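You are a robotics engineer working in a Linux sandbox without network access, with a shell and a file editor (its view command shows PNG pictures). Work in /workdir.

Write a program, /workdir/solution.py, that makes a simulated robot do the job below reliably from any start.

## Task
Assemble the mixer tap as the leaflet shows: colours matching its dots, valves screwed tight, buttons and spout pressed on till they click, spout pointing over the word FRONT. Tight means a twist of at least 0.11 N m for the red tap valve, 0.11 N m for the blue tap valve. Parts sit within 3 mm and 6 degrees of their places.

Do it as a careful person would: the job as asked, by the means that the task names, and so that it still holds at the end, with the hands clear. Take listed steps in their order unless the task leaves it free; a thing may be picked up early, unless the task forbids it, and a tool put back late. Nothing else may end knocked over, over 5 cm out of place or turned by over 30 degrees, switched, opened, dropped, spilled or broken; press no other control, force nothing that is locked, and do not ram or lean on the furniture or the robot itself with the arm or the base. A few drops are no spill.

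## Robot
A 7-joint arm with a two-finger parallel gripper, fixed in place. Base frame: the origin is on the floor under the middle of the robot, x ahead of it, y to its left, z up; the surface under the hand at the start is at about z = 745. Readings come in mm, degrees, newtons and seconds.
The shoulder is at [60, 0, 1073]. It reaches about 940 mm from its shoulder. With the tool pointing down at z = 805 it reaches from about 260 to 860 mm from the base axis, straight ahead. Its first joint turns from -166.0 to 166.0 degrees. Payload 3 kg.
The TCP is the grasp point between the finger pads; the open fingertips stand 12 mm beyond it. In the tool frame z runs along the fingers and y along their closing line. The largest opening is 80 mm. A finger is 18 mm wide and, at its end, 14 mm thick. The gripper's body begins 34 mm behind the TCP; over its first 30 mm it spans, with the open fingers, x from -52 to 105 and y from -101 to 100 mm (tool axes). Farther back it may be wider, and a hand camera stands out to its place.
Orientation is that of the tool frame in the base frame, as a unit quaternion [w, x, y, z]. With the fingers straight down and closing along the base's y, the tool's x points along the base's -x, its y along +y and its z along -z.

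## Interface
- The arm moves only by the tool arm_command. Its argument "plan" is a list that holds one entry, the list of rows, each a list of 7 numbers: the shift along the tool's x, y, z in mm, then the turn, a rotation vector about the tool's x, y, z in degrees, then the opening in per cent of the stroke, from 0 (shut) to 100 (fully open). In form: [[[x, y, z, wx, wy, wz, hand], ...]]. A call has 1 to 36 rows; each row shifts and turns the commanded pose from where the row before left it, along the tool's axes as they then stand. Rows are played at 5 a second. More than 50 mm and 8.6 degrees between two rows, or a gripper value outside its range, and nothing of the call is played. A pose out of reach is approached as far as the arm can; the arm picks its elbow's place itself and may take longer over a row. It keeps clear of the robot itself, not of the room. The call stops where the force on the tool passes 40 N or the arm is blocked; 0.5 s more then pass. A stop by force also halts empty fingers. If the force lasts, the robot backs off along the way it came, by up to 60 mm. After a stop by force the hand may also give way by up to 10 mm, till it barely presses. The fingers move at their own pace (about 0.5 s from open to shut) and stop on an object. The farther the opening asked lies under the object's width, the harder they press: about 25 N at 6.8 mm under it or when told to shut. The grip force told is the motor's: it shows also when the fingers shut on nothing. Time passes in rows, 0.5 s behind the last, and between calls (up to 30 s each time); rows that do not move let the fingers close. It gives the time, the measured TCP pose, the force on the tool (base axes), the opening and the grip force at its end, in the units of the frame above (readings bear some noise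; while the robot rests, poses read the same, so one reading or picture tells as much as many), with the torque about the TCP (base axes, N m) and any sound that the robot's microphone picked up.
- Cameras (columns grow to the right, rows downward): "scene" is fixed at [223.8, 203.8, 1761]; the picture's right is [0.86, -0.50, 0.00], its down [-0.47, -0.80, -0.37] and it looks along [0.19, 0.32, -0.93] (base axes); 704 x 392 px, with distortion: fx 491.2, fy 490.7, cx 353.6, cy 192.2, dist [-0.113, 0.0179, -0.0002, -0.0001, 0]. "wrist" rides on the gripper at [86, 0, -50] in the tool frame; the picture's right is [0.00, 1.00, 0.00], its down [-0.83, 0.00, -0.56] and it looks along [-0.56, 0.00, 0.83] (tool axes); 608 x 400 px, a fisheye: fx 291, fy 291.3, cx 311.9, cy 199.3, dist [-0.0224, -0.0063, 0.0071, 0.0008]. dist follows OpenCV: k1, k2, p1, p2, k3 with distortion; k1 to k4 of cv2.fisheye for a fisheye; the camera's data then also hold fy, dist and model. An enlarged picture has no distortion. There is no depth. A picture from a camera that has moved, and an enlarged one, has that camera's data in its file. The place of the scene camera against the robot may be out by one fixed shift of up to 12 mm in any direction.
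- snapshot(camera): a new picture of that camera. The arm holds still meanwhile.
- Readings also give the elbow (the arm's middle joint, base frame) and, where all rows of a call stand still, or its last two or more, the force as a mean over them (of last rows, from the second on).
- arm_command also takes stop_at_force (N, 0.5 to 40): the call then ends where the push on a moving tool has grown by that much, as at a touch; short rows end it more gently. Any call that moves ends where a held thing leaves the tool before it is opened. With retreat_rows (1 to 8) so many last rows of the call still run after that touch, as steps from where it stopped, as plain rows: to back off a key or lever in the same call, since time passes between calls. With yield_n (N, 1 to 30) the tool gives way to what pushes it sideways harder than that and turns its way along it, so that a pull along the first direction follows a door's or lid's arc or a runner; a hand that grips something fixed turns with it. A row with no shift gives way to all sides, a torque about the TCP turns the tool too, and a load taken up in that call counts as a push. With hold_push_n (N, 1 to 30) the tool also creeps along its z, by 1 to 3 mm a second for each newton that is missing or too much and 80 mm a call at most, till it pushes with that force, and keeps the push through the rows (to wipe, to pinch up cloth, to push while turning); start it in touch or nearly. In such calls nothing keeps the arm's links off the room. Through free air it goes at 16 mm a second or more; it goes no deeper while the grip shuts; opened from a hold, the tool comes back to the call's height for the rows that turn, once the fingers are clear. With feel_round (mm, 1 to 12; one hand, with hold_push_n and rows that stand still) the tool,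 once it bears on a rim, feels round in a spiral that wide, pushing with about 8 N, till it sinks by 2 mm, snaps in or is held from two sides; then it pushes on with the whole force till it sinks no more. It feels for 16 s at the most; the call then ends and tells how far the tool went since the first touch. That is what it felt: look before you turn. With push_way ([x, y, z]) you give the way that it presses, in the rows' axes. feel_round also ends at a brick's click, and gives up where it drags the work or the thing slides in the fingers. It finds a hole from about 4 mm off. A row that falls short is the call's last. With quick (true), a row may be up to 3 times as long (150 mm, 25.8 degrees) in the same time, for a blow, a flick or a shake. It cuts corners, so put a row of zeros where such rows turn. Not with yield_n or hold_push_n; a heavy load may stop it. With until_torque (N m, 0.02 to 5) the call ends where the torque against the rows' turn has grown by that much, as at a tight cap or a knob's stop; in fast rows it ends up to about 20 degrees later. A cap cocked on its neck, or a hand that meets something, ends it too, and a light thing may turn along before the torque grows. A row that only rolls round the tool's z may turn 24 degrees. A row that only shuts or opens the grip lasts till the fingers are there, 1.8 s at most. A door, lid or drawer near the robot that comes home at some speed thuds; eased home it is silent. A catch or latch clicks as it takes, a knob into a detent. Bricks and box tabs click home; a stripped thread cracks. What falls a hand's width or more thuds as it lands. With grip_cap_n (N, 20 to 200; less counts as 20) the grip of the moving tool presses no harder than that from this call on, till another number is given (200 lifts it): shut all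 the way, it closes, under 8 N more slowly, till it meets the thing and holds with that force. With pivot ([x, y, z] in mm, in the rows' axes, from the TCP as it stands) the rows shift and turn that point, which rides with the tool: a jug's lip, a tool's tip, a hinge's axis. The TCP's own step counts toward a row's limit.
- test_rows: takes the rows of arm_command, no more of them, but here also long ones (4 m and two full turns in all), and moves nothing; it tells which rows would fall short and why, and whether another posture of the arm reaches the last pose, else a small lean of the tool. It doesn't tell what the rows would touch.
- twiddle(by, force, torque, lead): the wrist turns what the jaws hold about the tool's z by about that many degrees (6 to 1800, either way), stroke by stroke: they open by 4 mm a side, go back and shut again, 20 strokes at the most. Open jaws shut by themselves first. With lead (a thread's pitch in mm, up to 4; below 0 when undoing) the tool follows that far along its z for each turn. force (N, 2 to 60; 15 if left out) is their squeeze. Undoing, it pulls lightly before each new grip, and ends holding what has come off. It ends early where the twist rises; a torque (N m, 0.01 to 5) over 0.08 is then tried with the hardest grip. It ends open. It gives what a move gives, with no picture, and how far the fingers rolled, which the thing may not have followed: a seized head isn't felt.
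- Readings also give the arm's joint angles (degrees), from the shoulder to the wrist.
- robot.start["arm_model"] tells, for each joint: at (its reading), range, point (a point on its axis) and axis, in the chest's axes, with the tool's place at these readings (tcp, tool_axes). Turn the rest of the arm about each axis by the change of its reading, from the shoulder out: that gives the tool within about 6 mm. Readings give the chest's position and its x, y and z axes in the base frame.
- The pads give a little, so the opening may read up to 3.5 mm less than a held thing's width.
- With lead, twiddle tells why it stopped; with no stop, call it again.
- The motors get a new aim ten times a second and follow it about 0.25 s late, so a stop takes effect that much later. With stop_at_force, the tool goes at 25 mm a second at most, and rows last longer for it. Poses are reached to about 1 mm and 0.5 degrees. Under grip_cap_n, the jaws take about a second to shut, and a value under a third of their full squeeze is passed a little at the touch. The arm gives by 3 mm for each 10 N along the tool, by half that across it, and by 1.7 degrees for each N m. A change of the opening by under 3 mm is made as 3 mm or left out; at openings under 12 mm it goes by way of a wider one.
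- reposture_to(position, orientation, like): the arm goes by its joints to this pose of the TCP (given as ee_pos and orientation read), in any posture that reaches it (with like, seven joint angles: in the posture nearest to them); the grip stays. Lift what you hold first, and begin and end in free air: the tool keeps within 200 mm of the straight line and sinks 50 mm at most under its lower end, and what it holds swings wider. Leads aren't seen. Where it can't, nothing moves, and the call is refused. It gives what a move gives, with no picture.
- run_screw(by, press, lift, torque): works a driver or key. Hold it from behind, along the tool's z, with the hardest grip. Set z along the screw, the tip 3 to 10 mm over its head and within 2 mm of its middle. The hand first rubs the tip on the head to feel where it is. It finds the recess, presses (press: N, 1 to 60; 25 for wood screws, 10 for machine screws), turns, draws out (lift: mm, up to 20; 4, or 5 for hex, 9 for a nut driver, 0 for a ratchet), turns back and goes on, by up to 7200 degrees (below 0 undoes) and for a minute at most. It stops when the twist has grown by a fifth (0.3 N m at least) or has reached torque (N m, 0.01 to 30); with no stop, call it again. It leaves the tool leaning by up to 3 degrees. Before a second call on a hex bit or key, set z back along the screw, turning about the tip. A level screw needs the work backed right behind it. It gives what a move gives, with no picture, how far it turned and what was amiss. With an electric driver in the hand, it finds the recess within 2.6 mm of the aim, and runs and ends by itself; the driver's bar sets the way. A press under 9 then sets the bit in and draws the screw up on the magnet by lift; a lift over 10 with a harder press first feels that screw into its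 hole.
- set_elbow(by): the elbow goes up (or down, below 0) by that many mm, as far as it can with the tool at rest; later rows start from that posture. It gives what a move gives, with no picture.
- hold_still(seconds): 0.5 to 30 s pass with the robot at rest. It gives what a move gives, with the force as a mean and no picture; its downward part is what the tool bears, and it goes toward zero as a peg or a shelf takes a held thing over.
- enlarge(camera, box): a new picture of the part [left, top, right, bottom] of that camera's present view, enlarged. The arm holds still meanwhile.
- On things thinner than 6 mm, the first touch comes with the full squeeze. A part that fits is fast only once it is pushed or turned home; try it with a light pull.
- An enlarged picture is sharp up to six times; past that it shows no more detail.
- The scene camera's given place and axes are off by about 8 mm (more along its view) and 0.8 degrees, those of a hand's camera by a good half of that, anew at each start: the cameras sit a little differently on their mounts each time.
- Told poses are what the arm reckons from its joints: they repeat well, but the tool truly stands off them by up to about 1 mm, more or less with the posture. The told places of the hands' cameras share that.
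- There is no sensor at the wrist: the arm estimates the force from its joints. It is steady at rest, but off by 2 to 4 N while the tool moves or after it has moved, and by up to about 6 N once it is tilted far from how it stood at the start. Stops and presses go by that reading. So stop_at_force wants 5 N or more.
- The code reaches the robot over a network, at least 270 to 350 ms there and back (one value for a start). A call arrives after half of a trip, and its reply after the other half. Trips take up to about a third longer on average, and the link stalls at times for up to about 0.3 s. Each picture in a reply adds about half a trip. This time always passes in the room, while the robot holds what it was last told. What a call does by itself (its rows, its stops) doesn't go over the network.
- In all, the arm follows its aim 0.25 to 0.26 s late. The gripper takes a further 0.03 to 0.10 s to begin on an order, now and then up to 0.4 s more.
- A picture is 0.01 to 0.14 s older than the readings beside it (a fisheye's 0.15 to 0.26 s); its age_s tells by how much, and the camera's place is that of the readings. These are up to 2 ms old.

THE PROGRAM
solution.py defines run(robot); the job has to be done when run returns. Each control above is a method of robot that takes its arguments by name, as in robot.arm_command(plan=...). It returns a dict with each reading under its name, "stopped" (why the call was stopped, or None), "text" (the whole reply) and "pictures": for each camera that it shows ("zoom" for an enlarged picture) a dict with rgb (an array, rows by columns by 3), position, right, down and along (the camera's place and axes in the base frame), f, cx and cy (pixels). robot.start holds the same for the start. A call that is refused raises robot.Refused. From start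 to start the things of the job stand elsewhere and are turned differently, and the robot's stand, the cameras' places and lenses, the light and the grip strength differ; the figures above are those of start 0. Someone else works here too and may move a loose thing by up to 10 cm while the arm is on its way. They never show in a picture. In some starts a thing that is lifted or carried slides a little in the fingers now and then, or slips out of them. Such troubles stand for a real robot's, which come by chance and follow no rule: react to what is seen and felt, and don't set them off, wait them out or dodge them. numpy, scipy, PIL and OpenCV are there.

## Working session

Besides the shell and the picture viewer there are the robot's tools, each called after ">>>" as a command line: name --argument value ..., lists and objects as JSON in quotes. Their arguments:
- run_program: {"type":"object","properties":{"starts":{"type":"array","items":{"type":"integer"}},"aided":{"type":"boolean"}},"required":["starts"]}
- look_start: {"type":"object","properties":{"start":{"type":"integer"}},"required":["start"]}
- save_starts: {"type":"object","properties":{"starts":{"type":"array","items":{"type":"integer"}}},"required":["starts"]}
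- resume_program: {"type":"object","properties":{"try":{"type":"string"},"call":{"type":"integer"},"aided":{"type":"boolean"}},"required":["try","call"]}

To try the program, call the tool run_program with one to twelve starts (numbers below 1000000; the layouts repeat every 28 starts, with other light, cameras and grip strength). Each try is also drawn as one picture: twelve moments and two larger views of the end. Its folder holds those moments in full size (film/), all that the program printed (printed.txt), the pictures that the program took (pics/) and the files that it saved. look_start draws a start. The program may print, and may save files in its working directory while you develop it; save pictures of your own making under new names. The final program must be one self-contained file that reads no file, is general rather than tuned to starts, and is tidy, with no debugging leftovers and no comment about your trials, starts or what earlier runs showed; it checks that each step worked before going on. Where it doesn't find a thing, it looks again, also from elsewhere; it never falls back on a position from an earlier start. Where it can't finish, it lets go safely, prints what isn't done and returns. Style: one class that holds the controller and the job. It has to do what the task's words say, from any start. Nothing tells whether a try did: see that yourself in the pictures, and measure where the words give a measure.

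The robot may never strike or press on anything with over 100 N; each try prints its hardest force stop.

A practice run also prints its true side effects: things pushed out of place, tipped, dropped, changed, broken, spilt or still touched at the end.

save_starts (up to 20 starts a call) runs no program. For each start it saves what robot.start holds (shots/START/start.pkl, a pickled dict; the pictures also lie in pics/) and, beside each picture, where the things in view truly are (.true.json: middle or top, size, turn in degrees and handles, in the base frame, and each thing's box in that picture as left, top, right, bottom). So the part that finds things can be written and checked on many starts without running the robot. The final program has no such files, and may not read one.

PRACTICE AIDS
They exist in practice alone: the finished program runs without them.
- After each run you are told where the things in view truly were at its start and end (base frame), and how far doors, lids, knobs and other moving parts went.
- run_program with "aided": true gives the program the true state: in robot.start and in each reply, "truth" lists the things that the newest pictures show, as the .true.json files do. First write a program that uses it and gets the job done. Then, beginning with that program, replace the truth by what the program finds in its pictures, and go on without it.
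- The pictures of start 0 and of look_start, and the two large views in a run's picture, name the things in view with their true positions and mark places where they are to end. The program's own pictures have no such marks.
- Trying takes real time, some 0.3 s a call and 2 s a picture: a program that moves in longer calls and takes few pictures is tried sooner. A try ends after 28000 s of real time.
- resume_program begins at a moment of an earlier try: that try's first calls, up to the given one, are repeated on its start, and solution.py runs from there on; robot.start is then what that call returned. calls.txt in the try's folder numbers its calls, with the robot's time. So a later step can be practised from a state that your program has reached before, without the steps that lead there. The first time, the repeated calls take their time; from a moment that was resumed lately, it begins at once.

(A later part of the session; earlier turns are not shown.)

```bash
cd /workdir && ls && ls src dev/src_v1 && cat mk.sh && wc -l src/*.py && cat src/a_geo.py src/b_models.py
```

```text
dev
mk.sh
mont.py
pics
runs
shots
show.sh
solution.py
src
start0
dev/src_v1:
a_geo.py
b_models.py
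c_vision.py
d_motion.py
e_job.py
fitm.py
t.py
t1.py
t2.py
t3.py
t4.py
y_debug.py
z_dbg.py
z_exp.py
z_run.py
z_stat.py

src:
a_geo.py
b_models.py
c_vision.py
d_motion.py
e_job.py
fitm.py
t.py
t1.py
t2.py
t3.py
t4.py
y_debug.py
z_dbg.py
z_exp.py
z_run.py
z_stat.py
#!/bin/bash
cd /workdir/src; cat a_geo.py b_models.py c_vision.py d_motion.py e_job.py y_debug.py ${1:-z_run}.py > /workdir/solution.py; python3 -m pyflakes /workdir/solution.py 2>/dev/null; python3 -c "import ast;ast.parse(open('/workdir/solution.py').read())"
  159 src/a_geo.py
  153 src/b_models.py
  208 src/c_vision.py
  121 src/d_motion.py
  263 src/e_job.py
   26 src/fitm.py
   24 src/t.py
   14 src/t1.py
   23 src/t2.py
   19 src/t3.py
   16 src/t4.py
   24 src/y_debug.py
   20 src/z_dbg.py
   24 src/z_exp.py
    3 src/z_run.py
   45 src/z_stat.py
 1142 total
"""Assembles the mixer tap: valves, shrouds, cross handles, buttons, spout.

Things are found by fitting the outlines of small 3-D models to pictures of the
wrist camera. Lengths are in mm, angles in degrees, poses are 4 x 4 matrices.
"""
from types import SimpleNamespace as Record

import cv2
import numpy as np
from scipy import ndimage
from scipy.optimize import least_squares
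from scipy.spatial.transform import Rotation

X, Y, UP = np.eye(3)
inverse = np.linalg.inv


def length(v):
    return np.linalg.norm(v, axis=-1)


def unit(v):
    return v / np.maximum(length(v), 1e-9)[..., None]


def turn(vector):
    return Rotation.from_rotvec(vector, degrees=True).as_matrix()


def turn_of(matrix):
    return Rotation.from_matrix(matrix[:3, :3]).as_rotvec(degrees=True)


def swing(a, b):
    """The shortest turn that takes direction a to direction b, as a vector."""
    return unit(np.cross(a, b)) * angle(a, b)


def angle(a, b):
    return np.degrees(np.arccos(np.clip(a @ b, -1, 1)))


def heading(v):
    return np.degrees(np.arctan2(v[1], v[0]))


def wrap(degrees, period=360):
    return (degrees + period / 2) % period - period / 2


def frame(at=(0, 0, 0), axes=np.eye(3)):
    pose = np.eye(4)
    pose[:3, :3], pose[:3, 3] = axes, at
    return pose


def put(pose, points):
    return np.asarray(points, float) @ pose[:3, :3].T + pose[:3, 3]


def shifted(pose, change):
    """The pose after a shift and a turn about its own origin, both in base axes."""
    return frame(pose[:3, 3] + change[:3], turn(change[3:]) @ pose[:3, :3])


def raised(pose, height):
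    return frame(pose[:3, 3] + height * UP, pose[:3, :3])


def ways_of(*sizes, axes=np.eye(3), pivot=(0, 0, 0)):
    """Ways of changing a pose: shifts along the axes and turns about them, of these sizes.
    The turns go round the pivot, which is counted from the pose's origin."""
    both = np.kron(np.eye(2), axes[:3, :3])
    ways = np.array([both[:, k] * size for k, size in enumerate(sizes) if size])
    ways[:, :3] += np.cross(pivot, np.radians(ways[:, 3:]))
    return ways


def pointing(yaw, lean=0.0):
    """Tool axes: fingers down, camera side toward yaw, fingers leaning to that side."""
    return turn(yaw * UP) @ np.diag([1.0, -1, -1]) @ turn(lean * Y)


def lathe(profile, at=(0, 0, 0), axis=UP):
    """A turned solid. Profile rows: radius, height, and 1 where a rim shows."""
    radius, height, rim = np.array(profile, float).T
    return Record(radius=radius, height=height, rim=rim, at=np.array(at, float), axis=unit(axis))


def pipe(path, radius):
    path = np.array(path, float)
    return [lathe([(radius, 0, 0), (radius, length(b - a), 0)], a, b - a)
            for a, b in zip(path, path[1:])]


def ring(radius, at, axis=UP, count=48):
    """Corners of a closed polygon round an axis."""
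    arc = np.linspace(0, 2 * np.pi, count + 1)[:, None]
    side = unit(np.cross(Y, axis) if abs(axis[1]) < 0.9 else X)
    return at + radius * (np.cos(arc) * side + np.sin(arc) * np.cross(axis, side))


def lid(low, high):
    """A grid of points on the top of a box."""
    xs, ys = (np.linspace(a, b, int((b - a) / 8) + 2) for a, b in zip(low[:2], high[:2]))
    return np.array([(x, y, high[2]) for x in xs for y in ys])


def model(solids=(), lines=(), boxes=(), paint=(), step=1.0):
    """Samples the fixed edges, the curved skin and the hull of a thing."""
    lines, edges, skin = list(lines), [], []
    for s in solids:
        lines += [ring(r, s.at + h * s.axis, s.axis)
                  for r, h, rim in zip(s.radius, s.height, s.rim) if rim]
        for r, h, dr, dh in zip(s.radius, s.height, np.diff(s.radius), np.diff(s.height)):
            count = max(1, round(np.hypot(dr, dh) / step))
            skin += [[*(s.at + (h + k * dh) * s.axis), *s.axis, r + k * dr, dr / dh]
                     for k in (np.arange(count) + 0.5) / count if dh > 0.05]
    for line in map(np.array, lines):
        run = np.r_[0, np.cumsum(length(np.diff(line, axis=0)))]
        for d in np.arange(step / 2, run[-1], step):
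            k = np.searchsorted(run, d) - 1
            along = unit(line[k + 1] - line[k])
            edges.append([*(line[k] + (d - run[k]) * along), *along])
    edges, skin = np.reshape(edges, (-1, 6)), np.reshape(skin, (-1, 8))
    hull = np.concatenate([edges[::4, :3], *(ring(s[6], s[:3], s[3:6], 12) for s in skin[::4]),
                           *(lid(*box) for box in boxes)])
    return Record(solids=solids, boxes=np.reshape(boxes, (-1, 2, 3)), paint=dict(paint), edges=edges, skin=skin,
                  hull=hull, middle=(hull.min(0) + hull.max(0)) / 2, size=np.ptp(hull, axis=0).max())


def hidden(thing, points, eye):
    """Tells for each point whether the thing stands between it and the eye."""
    rays = points[:, None] + unit(eye - points)[:, None] * np.geomspace(0.7, 160, 48)[:, None]
    inside = np.zeros(rays.shape[:2], bool)
    for s in thing.solids:
        height = (rays - s.at) @ s.axis
        radius = length(rays - s.at - height[..., None] * s.axis)
        inside |= radius < np.interp(height, s.height, s.radius, 0, 0) - 0.25
    for low, high in thing.boxes:
        inside |= ((rays > low) & (rays < high)).all(-1)
    return inside.any(1)


def outline(thing, eye):
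    """Points and tangents of the edges and silhouettes that show from the eye."""
    middle, axis, radius, slope = np.split(thing.skin, [3, 6, 7], axis=1)
    above = ((eye - middle) * axis).sum(1, keepdims=True)
    aside = eye - middle - above * axis
    cosine = (radius + slope * above) / np.maximum(length(aside)[:, None], 1e-6)
    rows = [thing.edges]
    for sine in np.sqrt(np.maximum(1 - cosine ** 2, 0)) * np.array([1, -1])[:, None, None]:
        out = cosine * unit(aside) + sine * np.cross(axis, unit(aside))
        point = middle + radius * out
        rows.append(np.c_[point, unit(np.cross(out - slope * axis, eye - point))][sine[:, 0] != 0])
    rows = np.concatenate(rows)
    rows = rows[~hidden(thing, rows[:, :3], eye)]
    return rows[:, :3], rows[:, 3:]


def valve_model(colour):
    corners = ring(10.9, 0 * UP, count=6)
    return model(
        [lathe([(7.3, -18, 1), (7.3, -10, 0), (8.3, -10, 0), (9.3, -9, 1), (9.3, 0, 0),
                (12, 0, 1), (12, 2, 1), (9.4, 2, 0), (9.4, 16, 0), (9, 16, 0), (9, 21.5, 0),
                (8, 22.5, 1), (4, 22.5, 0), (4, 51, 1), (3.2, 52, 1)])],
        [corners + 16 * UP] + [[c + 2 * UP, c + 16 * UP] for c in corners[:6]],
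        paint={colour: ring(9.05, 18.5 * UP)})


def button_model(colour):
    return model([lathe([(10.5, 0, 1), (10.5, 11, 1), (7, 13.2, 0), (0.1, 14, 0)])],
                 paint={colour: np.r_[ring(10.55, 5 * UP), ring(9.5, 11.8 * UP)]})


def shroud_model():
    return model([lathe([(18.4, 0, 1), (18.4, 2, 0), (16.5, 10, 0), (16.5, 24.5, 0), (14, 27, 1)])],
                 [ring(4.75, 27.05 * UP)])


def handle_model():
    arm = [(4, 12, 0), (4, 19.5, 0), (5.8, 22.5, 0), (5.8, 26, 0), (3.3, 29, 1)]
    return model([lathe([(11.1, 0, 0), (12.5, 1.4, 0), (12.5, 14.6, 0), (11.1, 16, 1)])]
                 + [lathe(arm, 8 * UP, way) for way in (X, Y, -X, -Y)],
                 [ring(5.4, 16.05 * UP)])


def spout_model():
    """Origin under the collar; the outlet lies toward -x."""
    arc = np.linspace(0, np.pi / 2, 6)
    path = ([(0, 0, 16)] + [(34 * np.cos(a) - 34, 0, 66.2 + 34 * np.sin(a)) for a in arc]
            + [(-115.2 - 20 * np.sin(a), 0, 80.2 + 20 * np.cos(a)) for a in arc] + [(-135.2, 0, 62)])
    return model(pipe(path, 11) + [
        lathe([(9.5, -18, 1), (9.5, 0, 0), (15.9, 0, 1), (15.9, 10.8, 1), (11, 16, 1)]),
        lathe([(12, 47, 1), (12, 62, 1)], (-135.2, 0, 0))], step=2)


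def column_model(outer, face, bore, at=0 * UP):
    """A socket column, from its top face down."""
    return ([lathe([(outer, -25, 0), (outer, face - outer, 1), (face, 0, 1)], at)],
            [ring(bore, at + 0.05 * UP)])


def body_model():
    """Origin on the table; FRONT lies toward -x, the red side toward +y."""
    solids, lines, paint = [], [], {}
    for colour, y in (("red", 90), ("blue", -90)):
        column, bore = column_model(20.9, 18.9, 10.7, np.array([0, y, 62]))
        dot = np.array([-41, y, 12.3])
        solids += column
        lines += bore + [ring(9, dot)]
        paint[colour] = ring(5, dot)
    column, bore = column_model(18, 16, 11, 70 * UP)
    boxes = [((-55, -140, 0), (55, 140, 12)), ((-21, -111, 12), (21, 111, 37)), ((-12, -70, 37), (12, 70, 54))]
    return model(solids + column, lines + bore, boxes, paint, step=1.5)


def finger_model(opening):
    """The fingers in the tool frame, with the borders of their dark pads."""
    lines, boxes = [], []
    for side in (1, -1):
        def at(x, y, z):
            return np.array([x, side * (opening / 2 + y), z])
        lines += [[at(8.6, 0.8, -5.8), at(8.6, 7.5, -5.8)], [at(-8.6, 0.8, -5.8), at(-8.6, 7, -5.8)],
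                  [at(8.6, 9.4, -5), at(8.6, 9.6, 8)]]
        boxes += [np.sort([at(-8.4, 0, -5.6), at(8.4, 15, 12)], axis=0),
                  np.sort([at(-10, 12, -36), at(10, 40, -8)], axis=0)]
    return model(lines=lines, boxes=boxes, step=0.4)


def hand_boxes(opening):
    """Boxes in the tool frame that hold the hand, its camera and the wrist, with a margin."""
    boxes = [((-24, -105, -112), (24, 105, -32)), ((-56, -20, -91), (-24, 20, -46)),
             ((70, -16, -90), (108, 16, -34)), ((24, -16, -90), (70, 16, -55)),
             ((-47, -47, -150), (47, 47, -105)), ((-95, -95, -260), (95, 95, -150))]
    for width, inner, outer, back, front in ((9.2, -1, 16, -6, 12.7), (11, 2, 26, -20, -6), (13, 8, 40, -32, -20)):
        boxes += [((-width, side * (opening / 2 + inner), back), (width, side * (opening / 2 + outer), front))
                  for side in (1, -1)]
    return np.sort(np.array(boxes, float), axis=1)


def corners(boxes):
    return np.array([box[pick, range(3)] for box in boxes for pick in np.ndindex(2, 2, 2)])


def stance(thing, tilt):
    """The pose in which the thing rests on the origin when it is tilted that far about its x axis."""
    axes = turn(tilt * X)
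    return frame(-np.r_[(axes @ thing.middle)[:2], (thing.hull @ axes[2]).min()], axes)


# The wrist camera's told pose in the tool frame; its axes are right, down, along.
MOUNT = frame((86.2, 0, -50.5), turn(-34.2 * Y) @ turn(90 * UP))
EDGE_WAYS = 12
SHOULDER = np.array([60, 0, 1073])
TABLE = 745
BOARD = 26
BODY = body_model()
# Toward this side of straight ahead the hand leans when it turns a fallen part upright.
SLANT = -50

# seat: height on the body; rest: height on the holder; grip: the TCP's place in an upright part and
# width: the opening there; waist: where a fallen part is gripped; entry and halt: how far above its
# seat it meets the tap and stops sliding on; period: symmetry of turning; tilts: how it may lie.
KINDS = {
    "valve": dict(holder=0, seat=62, rest=0, grip=(0, 0, 20.5), width=18.4, waist=15, entry=18, halt=5.5,
                  period=60, tilts=(99,)),
    "shroud": dict(holder=0, seat=62, rest=0, grip=(0, 0, 23), width=33, waist=18, entry=52, halt=0,
                   period=0, tilts=(0, 94, 180)),
    "handle": dict(holder=1, seat=89, rest=2, grip=(0, 0, 13), width=57.3, waist=8, entry=25, halt=0,
                   period=90, tilts=(0,)),
    "button": dict(holder=0, seat=106, rest=0, grip=(0, 0, 13.5), width=20.2, waist=7, entry=10, halt=6,
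                   period=0, tilts=(0, 90, 180)),
    "spout": dict(holder=1, seat=70, rest=0, grip=(-54, 0, 103), width=21.4, waist=52, entry=18, halt=1,
                  period=360, tilts=(92, -92)),
}


def parts():
    """The parts in the leaflet's order."""
    shroud, handle = shroud_model(), handle_model()
    sides = (("red", 1), ("blue", -1))
    listed = ([(f"{colour} valve", side, valve_model(colour)) for colour, side in sides]
              + [(f"{colour} side's shroud", side, shroud) for colour, side in sides]
              + [(f"{colour} side's handle", side, handle) for colour, side in sides]
              + [(f"{colour} button", side, button_model(colour)) for colour, side in sides]
              + [("spout", 0, spout_model())])
    return [Record(name=name, kind=name.split()[-1], side=side, model=thing, pose=None, stray=False,
                   leads=[], misses=[], done=False, **KINDS[name.split()[-1]]) for name, side, thing in listed]


class Trouble(Exception):
    """A step did not work out."""


class MixerTapJob:
    def __init__(self, robot):
        self.robot = robot
        self.chance = np.random.default_rng(1)
        self.camera_fix = np.zeros(6)
        self.white = np.ones(3, np.float32)
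        self.reading = robot.start
        self.lens = self.develop(robot.start["pictures"]["wrist"])
        self.tool = self.measured()
        self.jaws = 80.0
        self.snapped = False
        self.body = None
        self.ahead = 0.0
        self.boards = []
        self.pulled = 0.0
        self.held = None
        self.parts = parts()
```

```bash
cd /workdir && cat src/c_vision.py
```

```text
    # ---------------------------------------------------------------- seeing

    def develop(self, picture):
        """Turns a picture into maps of edge strength, one for each edge direction."""
        rgb = np.asarray(picture["rgb"], np.uint8)
        axes = np.array([picture[k] for k in ("right", "down", "along")]).T
        told = frame(picture["position"], Rotation.from_matrix(axes).as_matrix())
        tone = np.log(rgb.astype(np.float32) + 24)

        def slopes(blur):
            soft = cv2.GaussianBlur(tone, (0, 0), blur)
            gx, gy = cv2.Sobel(soft, -1, 1, 0) / 8, cv2.Sobel(soft, -1, 0, 1) / 8
            return (gx * gx).sum(2), (gx * gy).sum(2), (gy * gy).sum(2)

        def across(square, way):
            c, s = np.float32(np.cos(way)), np.float32(np.sin(way))
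            return np.sqrt(np.maximum(square[0] * c * c + 2 * square[1] * c * s + square[2] * s * s, 0))

        fine, broad = slopes(1.1), slopes(3.5)
        floor = 0.006 + 2 * np.median(np.sqrt(fine[0] + fine[2]))
        edges = []
        for way in np.arange(EDGE_WAYS) * np.pi / EDGE_WAYS:
            sharp = np.maximum(across(fine, way) - 0.7 * across(fine, way + np.pi / 2) - across(broad, way), 0)
            edges.append(np.uint8(255 * sharp / (sharp + floor) + 0.5))
        return Record(rgb=rgb, told=told, hand=told @ inverse(MOUNT), f=picture["f"], dist=picture.get("dist"),
                      centre=np.array([picture["cx"], picture["cy"]]), extent=np.array(rgb.shape[1::-1]),
                      edges=np.array(edges), spread=0, widened=None,
                      fingers=finger_model(self.reading["opening"]))

    def camera(self, shot, fix=None):
        fix = self.camera_fix if fix is None else fix
        return shot.told @ frame(fix[:3], turn(fix[3:]))

    def eye(self, shot):
        return self.camera(shot)[:3, 3]

    @staticmethod
    def fisheye(shot, off_axis):
        return off_axis * np.polyval([*shot.dist[::-1], 1], off_axis ** 2)

    def project(self, shot, points, fix=None):
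        v = put(inverse(self.camera(shot, fix)), points)
        if shot.dist is None:
            return shot.centre + shot.f * v[..., :2] / np.maximum(v[..., 2:], 1)
        off_axis = np.arctan2(length(v[..., :2]), v[..., 2])[..., None]
        return shot.centre + shot.f * unit(v[..., :2]) * self.fisheye(shot, off_axis)

    def ground(self, shot, pixels, height):
        """The points at that height which the pixels show."""
        offset = (pixels - shot.centre) / shot.f
        if shot.dist is not None:
            table = np.linspace(0, 1.4, 200)
            offset = unit(offset) * np.tan(np.interp(length(offset), self.fisheye(shot, table), table))[:, None]
        rays = np.c_[offset, np.ones(len(offset))] @ self.camera(shot)[:3, :3].T
        return self.eye(shot) + rays * (height - self.eye(shot)[2]) / np.minimum(rays[:, 2:], -0.05)

    def in_view(self, shot, points):
        pixel = self.project(shot, points)
        return ((pixel > 3) & (pixel < shot.extent - 4)).all(-1)

    def tint(self, shot, colour):
        """How far each pixel has the colour, from 0 to 1."""
        r, g, b = cv2.split(cv2.GaussianBlur(shot.rgb, (0, 0), 0.8) / self.white + 6)
        if colour == "wood":
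            return np.clip(np.minimum(r / b - 1.25, g / b - 1.1) / 0.1, 0, 1)
        return np.clip((r / np.maximum(g, b) - 1.45) / 0.4 if colour == "red" else (b / r - 1.15) / 0.25, 0, 1)

    def patches(self, shot, colour, height, least, most):
        """Rectangles round the patches of a colour, taken to lie at that height, with sides in range."""
        mask = np.uint8(self.tint(shot, colour) > 0.5)
        if colour == "wood":
            mask = cv2.morphologyEx(mask, cv2.MORPH_OPEN, np.ones((5, 5), np.uint8))
        found = []
        for border in cv2.findContours(mask, cv2.RETR_EXTERNAL, cv2.CHAIN_APPROX_NONE)[0]:
            middle, sides, yaw = cv2.minAreaRect(np.float32(self.ground(shot, border[:, 0], height)[:, :2]))
            if least < min(sides) and max(sides) < most:
                half = np.r_[sides, 0] / 2
                found.append(Record(at=np.r_[middle, height],
                                    hull=put(frame([*middle, height], turn(yaw * UP)), lid(-half, half))))
        return found

    def contour(self, shot, thing, pose, cover=()):
        """The thing's outline as the picture should show it at that pose."""
        eye = self.eye(shot)
        local, tangent = outline(thing, put(inverse(pose), eye))
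        points = put(pose, local)
        pixel = self.project(shot, points)
        along = unit(self.project(shot, put(pose, local + 0.2 * tangent)) - pixel)
        seen = self.in_view(shot, points)
        for other, place in (*cover, (shot.fingers, shot.hand)):
            if other is not thing:
                seen &= ~hidden(other, put(inverse(place), points), put(inverse(place), eye))
        normal = along[:, ::-1] * [1, -1]
        way = np.round(np.arctan2(normal[:, 1], normal[:, 0]) / np.pi * EDGE_WAYS).astype(int)
        scale = length(self.project(shot, points + self.camera(shot)[:3, 0]) - pixel)
        return Record(local=local[seen], points=points[seen], pixel=pixel[seen], normal=normal[seen],
                      way=way[seen] % EDGE_WAYS, scale=scale[seen], share=seen.mean())

    def rate(self, shot, thing, pose, changes, slack, cover=(), most=260, share=0.0):
        """Rates changes of the pose, from 0 to 1, by the edges that lie within slack of the outline."""
        line = self.contour(shot, thing, pose, cover)
        if len(line.way) < 12 or line.share < share:
            return np.zeros(len(changes))
        spread = max(1, int(2 ** np.round(np.log2(slack * np.median(line.scale)))))
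        if spread != shot.spread:
            disc = cv2.getStructuringElement(cv2.MORPH_ELLIPSE, (2 * (spread // 2) + 1,) * 2)
            shot.widened = np.array([cv2.GaussianBlur(cv2.dilate(e, disc), (0, 0), spread / 2) for e in shot.edges])
            shot.spread = spread

        def pixels(points, some):
            moved = points + some[:, None, :3]
            if some[:, 3:].any():
                moved += np.cross(np.radians(some[:, None, 3:]), points - pose[:3, 3])
            at = np.clip(self.project(shot, moved) + 0.5, 0, shot.extent - 1).astype(int)
            return at[..., 1], at[..., 0]

        picked = np.linspace(0, len(line.way) - 1, min(most, len(line.way))).astype(int)
        score = np.concatenate([shot.widened[(line.way[picked], *pixels(line.points[picked], some))].mean(1)
                                for some in np.array_split(changes, len(changes) // 500 + 1)]) / 255
        eye = put(inverse(pose), self.eye(shot))
        for colour, spots in thing.paint.items():
            spots = put(pose, spots[~hidden(thing, spots, eye) & self.in_view(shot, put(pose, spots))][::2])
            if len(spots):
                score *= 0.4 + 0.6 * np.minimum(2 * self.tint(shot, colour)[pixels(spots, changes)].mean(1), 1)
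        return score

    def search(self, shot, thing, pose, ways, cover=()):
        """The best pose within about one unit of each of the given ways of changing it."""
        reach = length(ways[:, :3]) + np.radians(length(ways[:, 3:])) * thing.size / 3
        tries = self.chance.uniform(-1, 1, (3000, len(ways)))
        tries[0] = 0
        for slack in np.geomspace(np.clip(reach.max() / 8, 0.4, 2), 0.25, 5):
            best = tries[np.argsort(-self.rate(shot, thing, pose, tries @ ways, slack, cover))[:25]]
            tries = np.repeat(best, 50, axis=0)
            tries[1:] += self.chance.normal(0, 0.7 * slack, tries[1:].shape) / np.minimum(reach, 6)
        return shifted(pose, best[0] @ ways)

    def trace(self, shot, thing, pose, window, cover=()):
        """Pairs each point of the outline with the nearest strong edge across it."""
        line = self.contour(shot, thing, pose, cover)
        steps = np.linspace(-1, 1, 31)
        span = np.maximum(window * line.scale, 1.5)
        probe = line.pixel[:, None] + (span[:, None] * steps)[..., None] * line.normal[:, None]
        ways = np.broadcast_to(line.way[:, None], probe.shape[:2])
        strength = ndimage.map_coordinates(shot.edges, [ways, probe[..., 1], probe[..., 0]], float, order=1) / 255
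        peak = steps[(strength * (1 - 0.5 * steps ** 2)).argmax(1)]
        strength *= np.abs(steps - peak[:, None]) * span[:, None] < 1.6
        weight = strength ** 4 + 1e-12
        line.pixel = (probe * weight[..., None]).sum(1) / weight.sum(1)[:, None]
        line.weight = strength.max(1)
        return line

    def misfit(self, shot, line, pose, fix=None):
        gap = self.project(shot, put(pose, line.local), fix) - line.pixel
        return (gap * line.normal).sum(1) / line.scale * line.weight

    def settle(self, shots, thing, pose, ways, cover=()):
        """Fits the pose to the edges of all the pictures; gives it with a score from 0 to 1."""
        for window in (1.0, 0.6, 0.4):
            lines = [(shot, self.trace(shot, thing, pose, window, cover)) for shot in shots]

            def misfits(amounts):
                moved = shifted(pose, amounts @ ways)
                return np.concatenate([self.misfit(*pair, moved) for pair in lines] + [0.3 * amounts])

            fit = least_squares(misfits, np.zeros(len(ways)), loss="cauchy", f_scale=0.1, max_nfev=12)
            pose = shifted(pose, fit.x @ ways)
        return pose, np.mean([self.rate(shot, thing, pose, np.zeros((1, 6)), 0.25, cover) for shot in shots])

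    def match(self, shot, thing, pose, ways, cover=()):
        return self.settle([shot], thing, self.search(shot, thing, pose, ways, cover), ways, cover)

    def leeway(self, thing, pose, shift, tilt, depth=0, shot=None):
        """Ways of moving a thing freely about its middle, and along a picture's line of sight."""
        middle = put(pose, thing.middle)
        tilt *= min(1, 80 / thing.size)
        round_part = all(abs(s.axis[2]) == 1 for s in thing.solids)
        ways = ways_of(shift, shift, shift, tilt, tilt, 0 if round_part else tilt, axes=pose,
                       pivot=middle - pose[:3, 3])
        return np.vstack([ways, np.r_[depth * unit(middle - self.eye(shot)), 0, 0, 0]]) if depth else ways

    def scan(self, shot, thing, rest, middle, span, period):
        """Finds a thing that rests in a given way round a point; gives (pose, score) pairs, the best first."""
        step = max(2.5, thing.size / 45)
        yaws = np.arange(0, max(period, 1), min(15, np.degrees(3.5 * step / thing.size)))
        tiles = max(1, round(span / max(40, thing.size / 2.5)))
        across = np.arange(-span / tiles, span / tiles, step)
        changes = np.array([[x, y, 0, 0, 0, 0] for x in across for y in across])
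        rough = []
        for i, j in np.ndindex(tiles, tiles):
            tile = middle + span * ((2 * np.array([i, j, 0]) + 1) / tiles - 1) * [1, 1, 0]
            for yaw in yaws:
                pose = frame(tile, turn(yaw * UP)) @ rest
                score = self.rate(shot, thing, pose, changes, 0.7 * step, most=70, share=0.4)
                for _ in range(2):
                    rough.append((score.max(), shifted(pose, changes[score.argmax()])))
                    score[length(changes - changes[score.argmax()]) < 20] = 0
        tried, found = [], []
        for _, pose in sorted(rough, key=lambda pair: -pair[0]):
            if len(tried) < 6 and all(length(pose[:3, 3] - p[:3, 3]) > 3 * step
                                      or length(turn_of(inverse(p) @ pose)) > 30 for p in tried):
                tried.append(pose)
                ways = ways_of(2 * step, 2 * step, 0, 0, 0, period and min(15, np.degrees(4 * step / thing.size)),
                               pivot=pose[:3, :3] @ thing.middle)
                pose, score = self.match(shot, thing, pose, ways)
                found.append((pose, score * min(1, self.contour(shot, thing, pose).share / 0.7)))
        return sorted(found, key=lambda pair: -pair[1])
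```

```bash
cd /workdir && cat src/d_motion.py src/e_job.py
```

```text
    # ---------------------------------------------------------------- moving

    def measured(self):
        axes = Rotation.from_quat(np.roll(self.reading["orientation"], -1)).as_matrix()
        return frame(self.reading["ee_pos"], axes)

    def note(self, reply):
        """Keeps the readings of a reply and listens for a snap; gives the reason if the call was stopped."""
        self.reading = {**self.reading, **reply}
        self.snapped |= any(word in line for line in reply["text"].splitlines()
                            if line.startswith("heard") for word in ("snap", "click"))
        return reply["stopped"]

    def play(self, poses, **options):
        """Takes the tool through the poses; gives the reason if it was stopped."""
        for first in range(0, len(poses), 36):
            chain = [self.tool, *poses[first:first + 36]]
            steps = [inverse(a) @ b for a, b in zip(chain, chain[1:])]
            rows = [[*map(float, np.r_[s[:3, 3], turn_of(s)]), float(self.jaws / 0.8)] for s in steps]
            stopped = self.note(self.robot.arm_command(plan=[rows], **options))
            if "out of reach" in self.reading["text"]:
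                stopped = stopped or "out of reach"
            self.tool = self.measured() if stopped else chain[-1]
            if self.held and self.reading["opening"] < 3:
                self.lose([pose[:3, 3] for pose in chain])
            if stopped:
                return stopped
        return None

    def lose(self, track):
        """Notes where to look for the part that has slipped out on this track."""
        part, here = self.held.part, self.tool[:3, 3]
        self.held = part.pose = None
        passed = track[:np.argmin(length(track - here)) + 1]
        spot = next(p for p in passed if length(p - here) < 110 or p is passed[-1])
        part.leads = [np.r_[spot[:2], TABLE]]
        if length((self.seat_of(part)[:3, 3] - here)[:2]) < 70:
            part.leads.insert(0, "seat")
        raise Trouble(f"the {part.name} slipped out of the fingers")

    @staticmethod
    def bearing(point):
        return heading(point - SHOULDER)

    def path(self, start, goal, pace):
        """Poses that ease from start to goal and keep the last joint within its range."""
        def split(pose):
            tilt, middle = swing(-UP, pose[:3, 2]), self.bearing(pose[:3, 3]) + 225
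            return np.r_[pose[:3, 3], tilt, middle + wrap(heading(turn(-tilt) @ pose[:3, 0]) - middle)]

        a, b = split(start), split(goal)
        rows = max(length(b[:3] - a[:3]) / pace, (length(b[3:6] - a[3:6]) + abs(b[6] - a[6])) / 8.2)
        weights = np.ones(int(rows) + 1) if rows < 1.5 else np.r_[0.3, 0.7, np.ones(int(rows) - 1), 0.7, 0.3]
        states = a + (b - a) * np.cumsum(weights / weights.sum())[:, None]
        return [frame(s[:3], turn(s[3:6]) @ pointing(s[6])) for s in states]

    def move(self, *goals, pace=45.0, **options):
        poses = []
        for goal in goals:
            poses += poses[-1:] + self.path(poses[-1] if poses else self.tool, goal, pace)
        return self.play(poses, **options)

    def rise(self, height, **options):
        return self.move(raised(self.tool, height), **options)

    def feel_to(self, goal):
        """Goes slowly toward the goal; True if the tool met something."""
        return bool(self.move(goal, pace=8, stop_at_force=14))

    def travel(self, goal):
        """Goes to the goal, or over it, at a level above everything that stands on the table."""
        level = TABLE + 165 + (self.held.part.model.size * 0.8 if self.held else 15)
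        lifted, over = (raised(pose, max(0, level - pose[2, 3])) for pose in (self.tool, goal))
        stopped = self.move(*([lifted, over] if lifted[2, 3] > self.tool[2, 3] + 1 else [over]))
        if stopped:
            raise Trouble(f"the arm was stopped on its way: {stopped}")

    def set_jaws(self, opening):
        self.jaws = float(np.clip(opening, 0, 80))
        self.play([self.tool])
        return self.reading["opening"]

    def push(self):
        """The upward force on the resting tool."""
        self.note(self.robot.hold_still(seconds=0.5))
        return self.reading["force"][2]

    def reachable(self, pose):
        """Whether the wrist stays within the arm's length and the last joint within its range."""
        arm = pose[:3, 3] - 207 * pose[:3, 2] - SHOULDER
        along = arm @ pose[:3, 2]
        yaw = heading(turn(swing(pose[:3, 2], -UP)) @ pose[:3, 0])
        return (np.hypot(along, np.sqrt(arm @ arm - along ** 2) - 88) < 708
                and abs(wrap(yaw - self.bearing(pose[:3, 3]) - 45)) > 11)

    def close_up(self, point, span):
        """An enlarged picture of all that lies within span of the point."""
        self.lens.told = self.tool @ MOUNT
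        half = min(self.lens.f * np.arctan2(span, length(point - self.eye(self.lens))), self.lens.extent[1] / 2)
        middle = np.clip(self.project(self.lens, point), half, self.lens.extent - half)
        self.note(self.robot.enlarge(camera="wrist", box=[int(v) for v in (*(middle - half), *(middle + half))]))
        return self.develop(self.reading["pictures"]["zoom"])

    def look_down(self, point, span, aside=0.0):
        """An enlarged picture from above the point, or from so far to its left."""
        outward = self.bearing(point)
        eye = np.r_[point[:2], max(point[2], TABLE + 16) + 265] + aside * turn(outward * UP) @ Y
        for lean in range(28, 72, 4):
            axes = pointing(outward, lean)
            goal = frame(eye - axes @ MOUNT[:3, 3], axes)
            if self.reachable(goal):
                self.travel(goal)
                return self.close_up(point, span)
        raise Trouble("a place to look at is out of reach")

    def overview(self, bearing):
        """A wide picture of the table in that direction."""
        self.travel(frame(SHOULDER + turn(bearing * UP) @ [490, 0, 15], pointing(bearing + 180)))
        self.note(self.robot.snapshot(camera="wrist"))
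        return self.develop(self.reading["pictures"]["wrist"])

    # ---------------------------------------------------------------- finding

    def find_body(self):
        """Looks round for the red and the blue dot with the socket columns beside them."""
        first = np.clip(self.bearing(self.tool[:3, 3]), -50, 50)
        bearings = [b for b in first + np.arange(-140, 141, 17.5) if abs(b) < 90]
        for bearing in sorted(bearings, key=lambda b: abs(b - first) + abs(b) / 4 + 99 * (round(b - first) % 35 > 0)):
            shot = self.overview(bearing)
            typical = np.median(shot.rgb[60:260, 150:450], axis=(0, 1))
            self.white = np.float32(typical / typical.mean())
            found = []
            reds, blues = ([p.at for p in self.patches(shot, c, TABLE + 12, 6, 36)] for c in ("red", "blue"))
            for red in reds:
                for blue in blues:
                    if abs(length(red - blue) - 180) < 15:
                        axes = turn((heading(red - blue) - 90) * UP)
                        pose = frame((red + blue) / 2 + axes @ [41, 0, -12], axes)
                        found.append(self.match(shot, BODY, pose, ways_of(8, 8, 8, 0, 0, 3)))
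            self.log("body", [(p[:3, 3], s) for p, s in found])
            for pose, score in sorted(found, key=lambda pair: -pair[1])[:2]:
                if score > 0.3 and self.calibrate(raised(pose, TABLE - pose[2, 3])):
                    return
        raise Trouble("the tap body was not found")

    def calibrate(self, body):
        """Measures the body and the camera's true place from several sides; False if it is not there."""
        ahead, pairs = heading(body[:3, 0]), []
        self.jaws = 70.0
        for side, yaw, back, height in ((1, 180, 30, 190), (1, 270, 0, 90), (1, 0, 0, 90),
                                        (0, 0, 54, 130), (-1, 0, 40, 190), (-1, 0, 0, 90)):
            top = put(body, [0, side * 90, 62])
            axes = pointing(ahead + yaw)
            if self.move(frame(top + height * UP - back * axes[:, 0], axes)):
                return False
            if not pairs:
                shot = self.close_up(self.tool[:3, 3], 56)
                fingers = Record(**vars(shot.fingers))
                pose, score = self.match(shot, fingers, shot.hand, ways_of(11, 11, 11))
                self.log("fingers", score, self.show(shot, fingers, pose))
                self.camera_fix[:3] += (shot.hand - pose)[:3, 3] @ shot.told[:3, :3]
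                pairs.append([shot, fingers, shot.hand])
            shot = self.close_up(top - 18 * UP, 62 if side else 115)
            span = 14 if len(pairs) == 1 else 6
            pose, score = self.match(shot, BODY, body, ways_of(span, span, 3, 0, 0, 1.5))
            self.log("view", pose[:3, 3], score, self.show(shot, BODY, pose))
            if score > 0.3:
                pairs.append([shot, BODY, pose])
                body = frame([*pose[:2, 3], TABLE], body[:3, :3])
            elif len(pairs) == 1:
                return False
        if len(pairs) < 5:
            return False
        for window in (0.8, 0.8, 0.5, 0.4):
            lines = [self.trace(shot, thing, pose, window) for shot, thing, pose in pairs]

            def poses(x):
                moved = shifted(body, np.r_[x[6:9], 0, 0, x[9]])
                return [moved if thing is BODY else pose for _, thing, pose in pairs]

            def misfits(x):
                return np.concatenate([self.misfit(pair[0], line, pose, x[:6])
                                       for pair, line, pose in zip(pairs, lines, poses(x))] + [0.02 * x])

            fit = least_squares(misfits, np.r_[self.camera_fix, 0, 0, 0, 0], loss="soft_l1", f_scale=0.3)
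            self.camera_fix = fit.x[:6]
            for pair, pose in zip(pairs, poses(fit.x)):
                pair[2] = pose
            body = pairs[-1][2]
        self.body, self.ahead = body, heading(body[:3, 0])
        self.log("calibrated", self.camera_fix, body[:3, 3], self.ahead, fit.fun.std())
        return True

    def seat_of(self, part):
        return self.body @ frame([0, part.side * 90, part.seat])

    def find_boards(self, aside):
        """Finds the wooden holders and counts the coloured things on each."""
        shot = self.overview(self.bearing(self.body[:3, 3]) + aside)
        level = self.body[2, 3] + BOARD
        spots = [p.at for c in ("red", "blue") for p in self.patches(shot, c, level + 10, 4, 50)]
        self.boards = [b for b in self.patches(shot, "wood", level, 90, 300) if length(b.at - SHOULDER) < 1050]
        for board in self.boards:
            board.coloured = sum(length(board.at - spot) < 110 for spot in spots)
        self.log("boards", [(b.at, b.coloured) for b in self.boards])

    def survey(self, board, holder):
        """Looks at a board from above and notes where the parts of that holder stand on it."""
        for _ in range(3):
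            shot = self.look_down(board.at, 155, self.chance.uniform(-25, 25))
            tops = self.patches(shot, "wood", board.at[2], 70, 300)
            if not tops:
                break
            before, top = board.at, min(tops, key=lambda t: length(t.at - board.at))
            board.at, board.hull = top.at, top.hull
            if length(board.at - before) < 35:
                break
        waiting = [p for p in self.parts if not p.done and p.holder == holder]
        scans, options = {}, []
        for part in waiting:
            if id(part.model) not in scans:
                rest = frame(np.r_[-part.model.middle[:2], part.rest])
                scans[id(part.model)] = self.scan(shot, part.model, rest, board.at, 105, part.period)
                self.log("scan", part.name, [(p[:3, 3], s) for p, s in scans[id(part.model)][:3]],
                         self.show(shot, part.model, scans[id(part.model)][0][0]))
            options += [(score, pose, part) for pose, score in scans[id(part.model)] if score > 0.3]
            part.pose, part.stray = None, False
        for _, pose, part in sorted(options, key=lambda option: -option[0]):
            if part.pose is None and not self.ruled_out(part, pose):
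                part.pose = pose
        return shot

    def ruled_out(self, part, pose):
        """Whether another part is known to stand there, or closer looks have twice found nothing there."""
        at = put(pose, part.model.middle)
        return (sum(length(at - miss) < 6 for miss in part.misses) > 1
                or any(length(at - put(p.pose, p.model.middle)) < 14 for p in self.parts
                       if p is not part and p.pose is not None and not p.done))

    def look_around(self, part, lead):
        """Looks for the part round a point of the table, however it lies, or upright at its seat."""
        thing = part.model
        if isinstance(lead, str):
            middle, span = self.seat_of(part)[:3, 3], 10
            rests = [(frame(4 * UP), part.period)]
        else:
            middle, span = lead + 8 * UP, 125
            rests = [(stance(thing, tilt), 360 if tilt % 180 else part.period) for tilt in part.tilts]
        shot = self.look_down(middle, max(span + 45, 1.2 * thing.size + 30), self.chance.uniform(20, 45))
        found = [self.match(shot, thing, pose, self.leeway(thing, pose, 1.5, 8, 18, shot))
                 for rest, period in rests for pose, _ in self.scan(shot, thing, rest, middle, span, period)[:3]]
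        found = [(pose, score) for pose, score in found if not self.ruled_out(part, pose)
                 and self.contour(shot, thing, pose).share > 0.6]
        for pose, score in sorted(found, key=lambda pair: -pair[1])[:3]:
            self.log("stray?", pose[:3, 3], pose[:3, 2], score, self.show(shot, thing, pose))
            if score < 0.26:
                break
            other = self.look_down(put(pose, thing.middle), 25 + 0.65 * thing.size, -90)
            pose = self.search(other, thing, pose, self.leeway(thing, pose, 1.5, 8, 16, shot))
            pose, score = self.settle([shot, other], thing, pose, self.leeway(thing, pose, 2, 5))
            self.log("stray!", pose[:3, 3], pose[:3, 2], score, self.show(other, thing, pose))
            if score > 0.33 and put(pose, thing.hull)[:, 2].min() > TABLE - 5:
                part.pose, part.stray = pose, True
                return other
        return None

    def find(self, part):
        """Finds the part where it was left, on a holder, or anywhere on the table; gives the picture."""
        table = [put(self.body, [x, y, 0]) for x in (10, -180) for y in (220, -220, 0, 430, -430)]
        if part.leads and not isinstance(part.leads[-1], str):
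            table.sort(key=lambda spot: length(spot - part.leads[-1]))
        for lead in [*part.leads, "holders", 0, "holders", *table, "seat", 20, "holders", -20, "holders", *table]:
            try:
                if isinstance(lead, int):
                    self.find_boards(lead)
                elif isinstance(lead, str) and lead == "holders":
                    for board in sorted(self.boards, key=lambda b: b.coloured, reverse=not part.holder)[:3]:
                        shot = self.survey(board, part.holder)
                        if part.pose is not None:
                            return shot
                else:
                    shot = self.look_around(part, lead)
                    if shot:
                        return shot
            except Trouble as trouble:
                print(f"While looking for the {part.name}: {trouble}")
        return None

    # ---------------------------------------------------------------- taking

    def obstacles(self, part, near):
        """Points that fill all that is known to stand near a place, but for the part itself."""
        points = np.concatenate([put(self.body, BODY.hull), *(board.hull for board in self.boards),
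                                 *(put(p.pose, p.model.hull) for p in self.parts
                                   if p is not part and p.pose is not None)])
        points = points[length((points - near)[:, :2]) < 260]
        points = np.concatenate([points - drop * UP for drop in (0, 14, 28, 45, 70, 95)])
        return points[points[:, 2] > TABLE]

    def clear(self, tool, opening, obstacles):
        boxes, local = hand_boxes(opening), put(inverse(tool), obstacles)
        return (put(tool, corners(boxes))[:, 2].min() > self.body[2, 3]
                and not any(((local > low) & (local < high)).all(1).any() for low, high in boxes))

    def grasp_options(self, part, pose):
        """Lists the ways of gripping the part as (cost, yaw, lean)."""
        up, outward = pose[:3, 2], self.bearing(pose[:3, 3])
        if angle(up, UP) < 30:
            own = heading(pose[:3, 0]) if part.period else outward
            wish = {"valve": outward - 70, "handle": outward - 70, "spout": own}.get(part.kind, outward)
            leans = range(0, 46, 3) if part.stray or not part.holder else [0]
            return [(lean * (3 if part.period else 1) + abs(wrap(yaw - wish)) / 8, yaw, lean)
                    for yaw in own + np.arange(0, 360, min(part.period, 180) or 15) for lean in leans]
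        yaws = heading(-up) + np.array([0, 180]) if angle(up, UP) < 150 else outward + SLANT + np.arange(0, 360, 15)
        options = [(10 + lean + abs(wrap(yaw - outward - SLANT)) / 20, yaw, lean)
                   for yaw in yaws for lean in range(0, 37, 6)]
        if part.kind != "handle" and abs(wrap(yaws[0] - outward + 65)) < 45:
            options += [(0, yaws[0], 49), (1, yaws[0], 45)]
        return options

    def grasp_for(self, part, pose, grip=None):
        """The handiest tool pose that grips the part, within reach and clear of all else; or None."""
        tilt = angle(pose[:3, 2], UP)
        at = put(pose, grip or (part.grip if tilt < 30 else part.waist * UP))
        slope = turn(swing(UP, pose[:3, 2]) * (6 < tilt < 30))
        obstacles = self.obstacles(part, at)
        for _, yaw, lean in sorted(self.grasp_options(part, pose)):
            for height in lean / 14 + np.arange(3) if tilt < 30 else np.arange(3, 9):
                tool = frame(at + height * UP, slope @ pointing(yaw, lean))
                if not (self.reachable(tool) and self.reachable(raised(tool, 140))):
                    break
                if self.clear(tool, part.width + 14, obstacles):
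                    return tool
        return None

    def grip(self, part, shot, grip=None):
        """Closes on the part after a second look from close by."""
        thing, pose = part.model, part.pose
        tool = self.grasp_for(part, pose, grip)
        self.jaws = part.width + 14
        self.travel(tool)
        if self.feel_to(raised(tool, 48)):
            raise Trouble(f"something is in the way to the {part.name}")
        near = self.close_up(put(pose, thing.middle), 22 + 0.45 * thing.size)
        spin = part.period and min(4, 200 / thing.size)
        ways = self.leeway(thing, pose, 3, 4) if part.stray else ways_of(4, 4, 0, 0, 0, spin)
        again, score = self.match(near, thing, pose, ways)
        self.log("near", again[:3, 3] - pose[:3, 3], score, self.show(near, thing, again))
        if score < 0.28 or length(again[:3, 3] - pose[:3, 3]) > 5:
            part.misses.append(put(pose, thing.middle))
            raise Trouble(f"the {part.name} is not where it was seen")
        ways = self.leeway(thing, pose, 1, 3) if part.stray else ways_of(1, 1, 1, 0, 0, spin)
        options = [self.settle([shot, near], thing, start, ways) for start in (pose, again)]
        pose, score = max(options, key=lambda pair: pair[1])
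        self.log("both", pose[:3, 3], heading(pose[:3, 0]), pose[:3, 2], score)
        planned, tool = tool, self.grasp_for(part, pose, grip)
        if tool is None or length(turn_of(inverse(planned) @ tool)) > 8:
            tool = frame(planned[:3, 3] + pose[:3, 3] - part.pose[:3, 3], planned[:3, :3])
        goal = frame(self.tool[:3, 3] + tool[:3, 3] - near.hand[:3, 3], tool[:3, :3])
        if self.move(raised(goal, 36), goal, pace=8, stop_at_force=14):
            raise Trouble(f"the fingers met something beside the {part.name}")
        width = self.set_jaws(0)
        self.log("width", width, "lean", angle(tool[:3, 2], -UP), "yaw", wrap(heading(tool[:3, 0]) - self.ahead))
        if width < 6 or abs(width - part.width) > 3.5 and angle(pose[:3, 2], UP) < 30:
            raise Trouble(f"the fingers missed the {part.name}")
        self.held = Record(part=part, pose=inverse(tool) @ pose, origin=pose)

    def pull_holder(self, part):
        """Draws the spout's holder nearer, by the spout, until the part on it is within reach."""
        spout, grip = self.parts[-1], (-95, 0, 103)
        spout.stray = True
        if part.stray or not part.holder or spout.pose is None or self.grasp_for(spout, spout.pose, grip) is None:
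            raise Trouble(f"the hand can't get at the {part.name}")
        spout.stray = False

    def slide_holder(self, distance):
        before = self.tool[:3, 3]
        self.move(shifted(self.tool, np.r_[-distance * self.body[:3, 0], 0, 0, 0]), pace=8, stop_at_force=25)
        shift = (self.tool[:3, 3] - before) * [1, 1, 0]
        self.pulled -= shift @ self.body[:3, 0]
        board = min(self.boards, key=lambda b: length(b.at - before))
        board.at, board.hull = board.at + shift, board.hull + shift
        self.held.origin = self.tool @ self.held.pose
```

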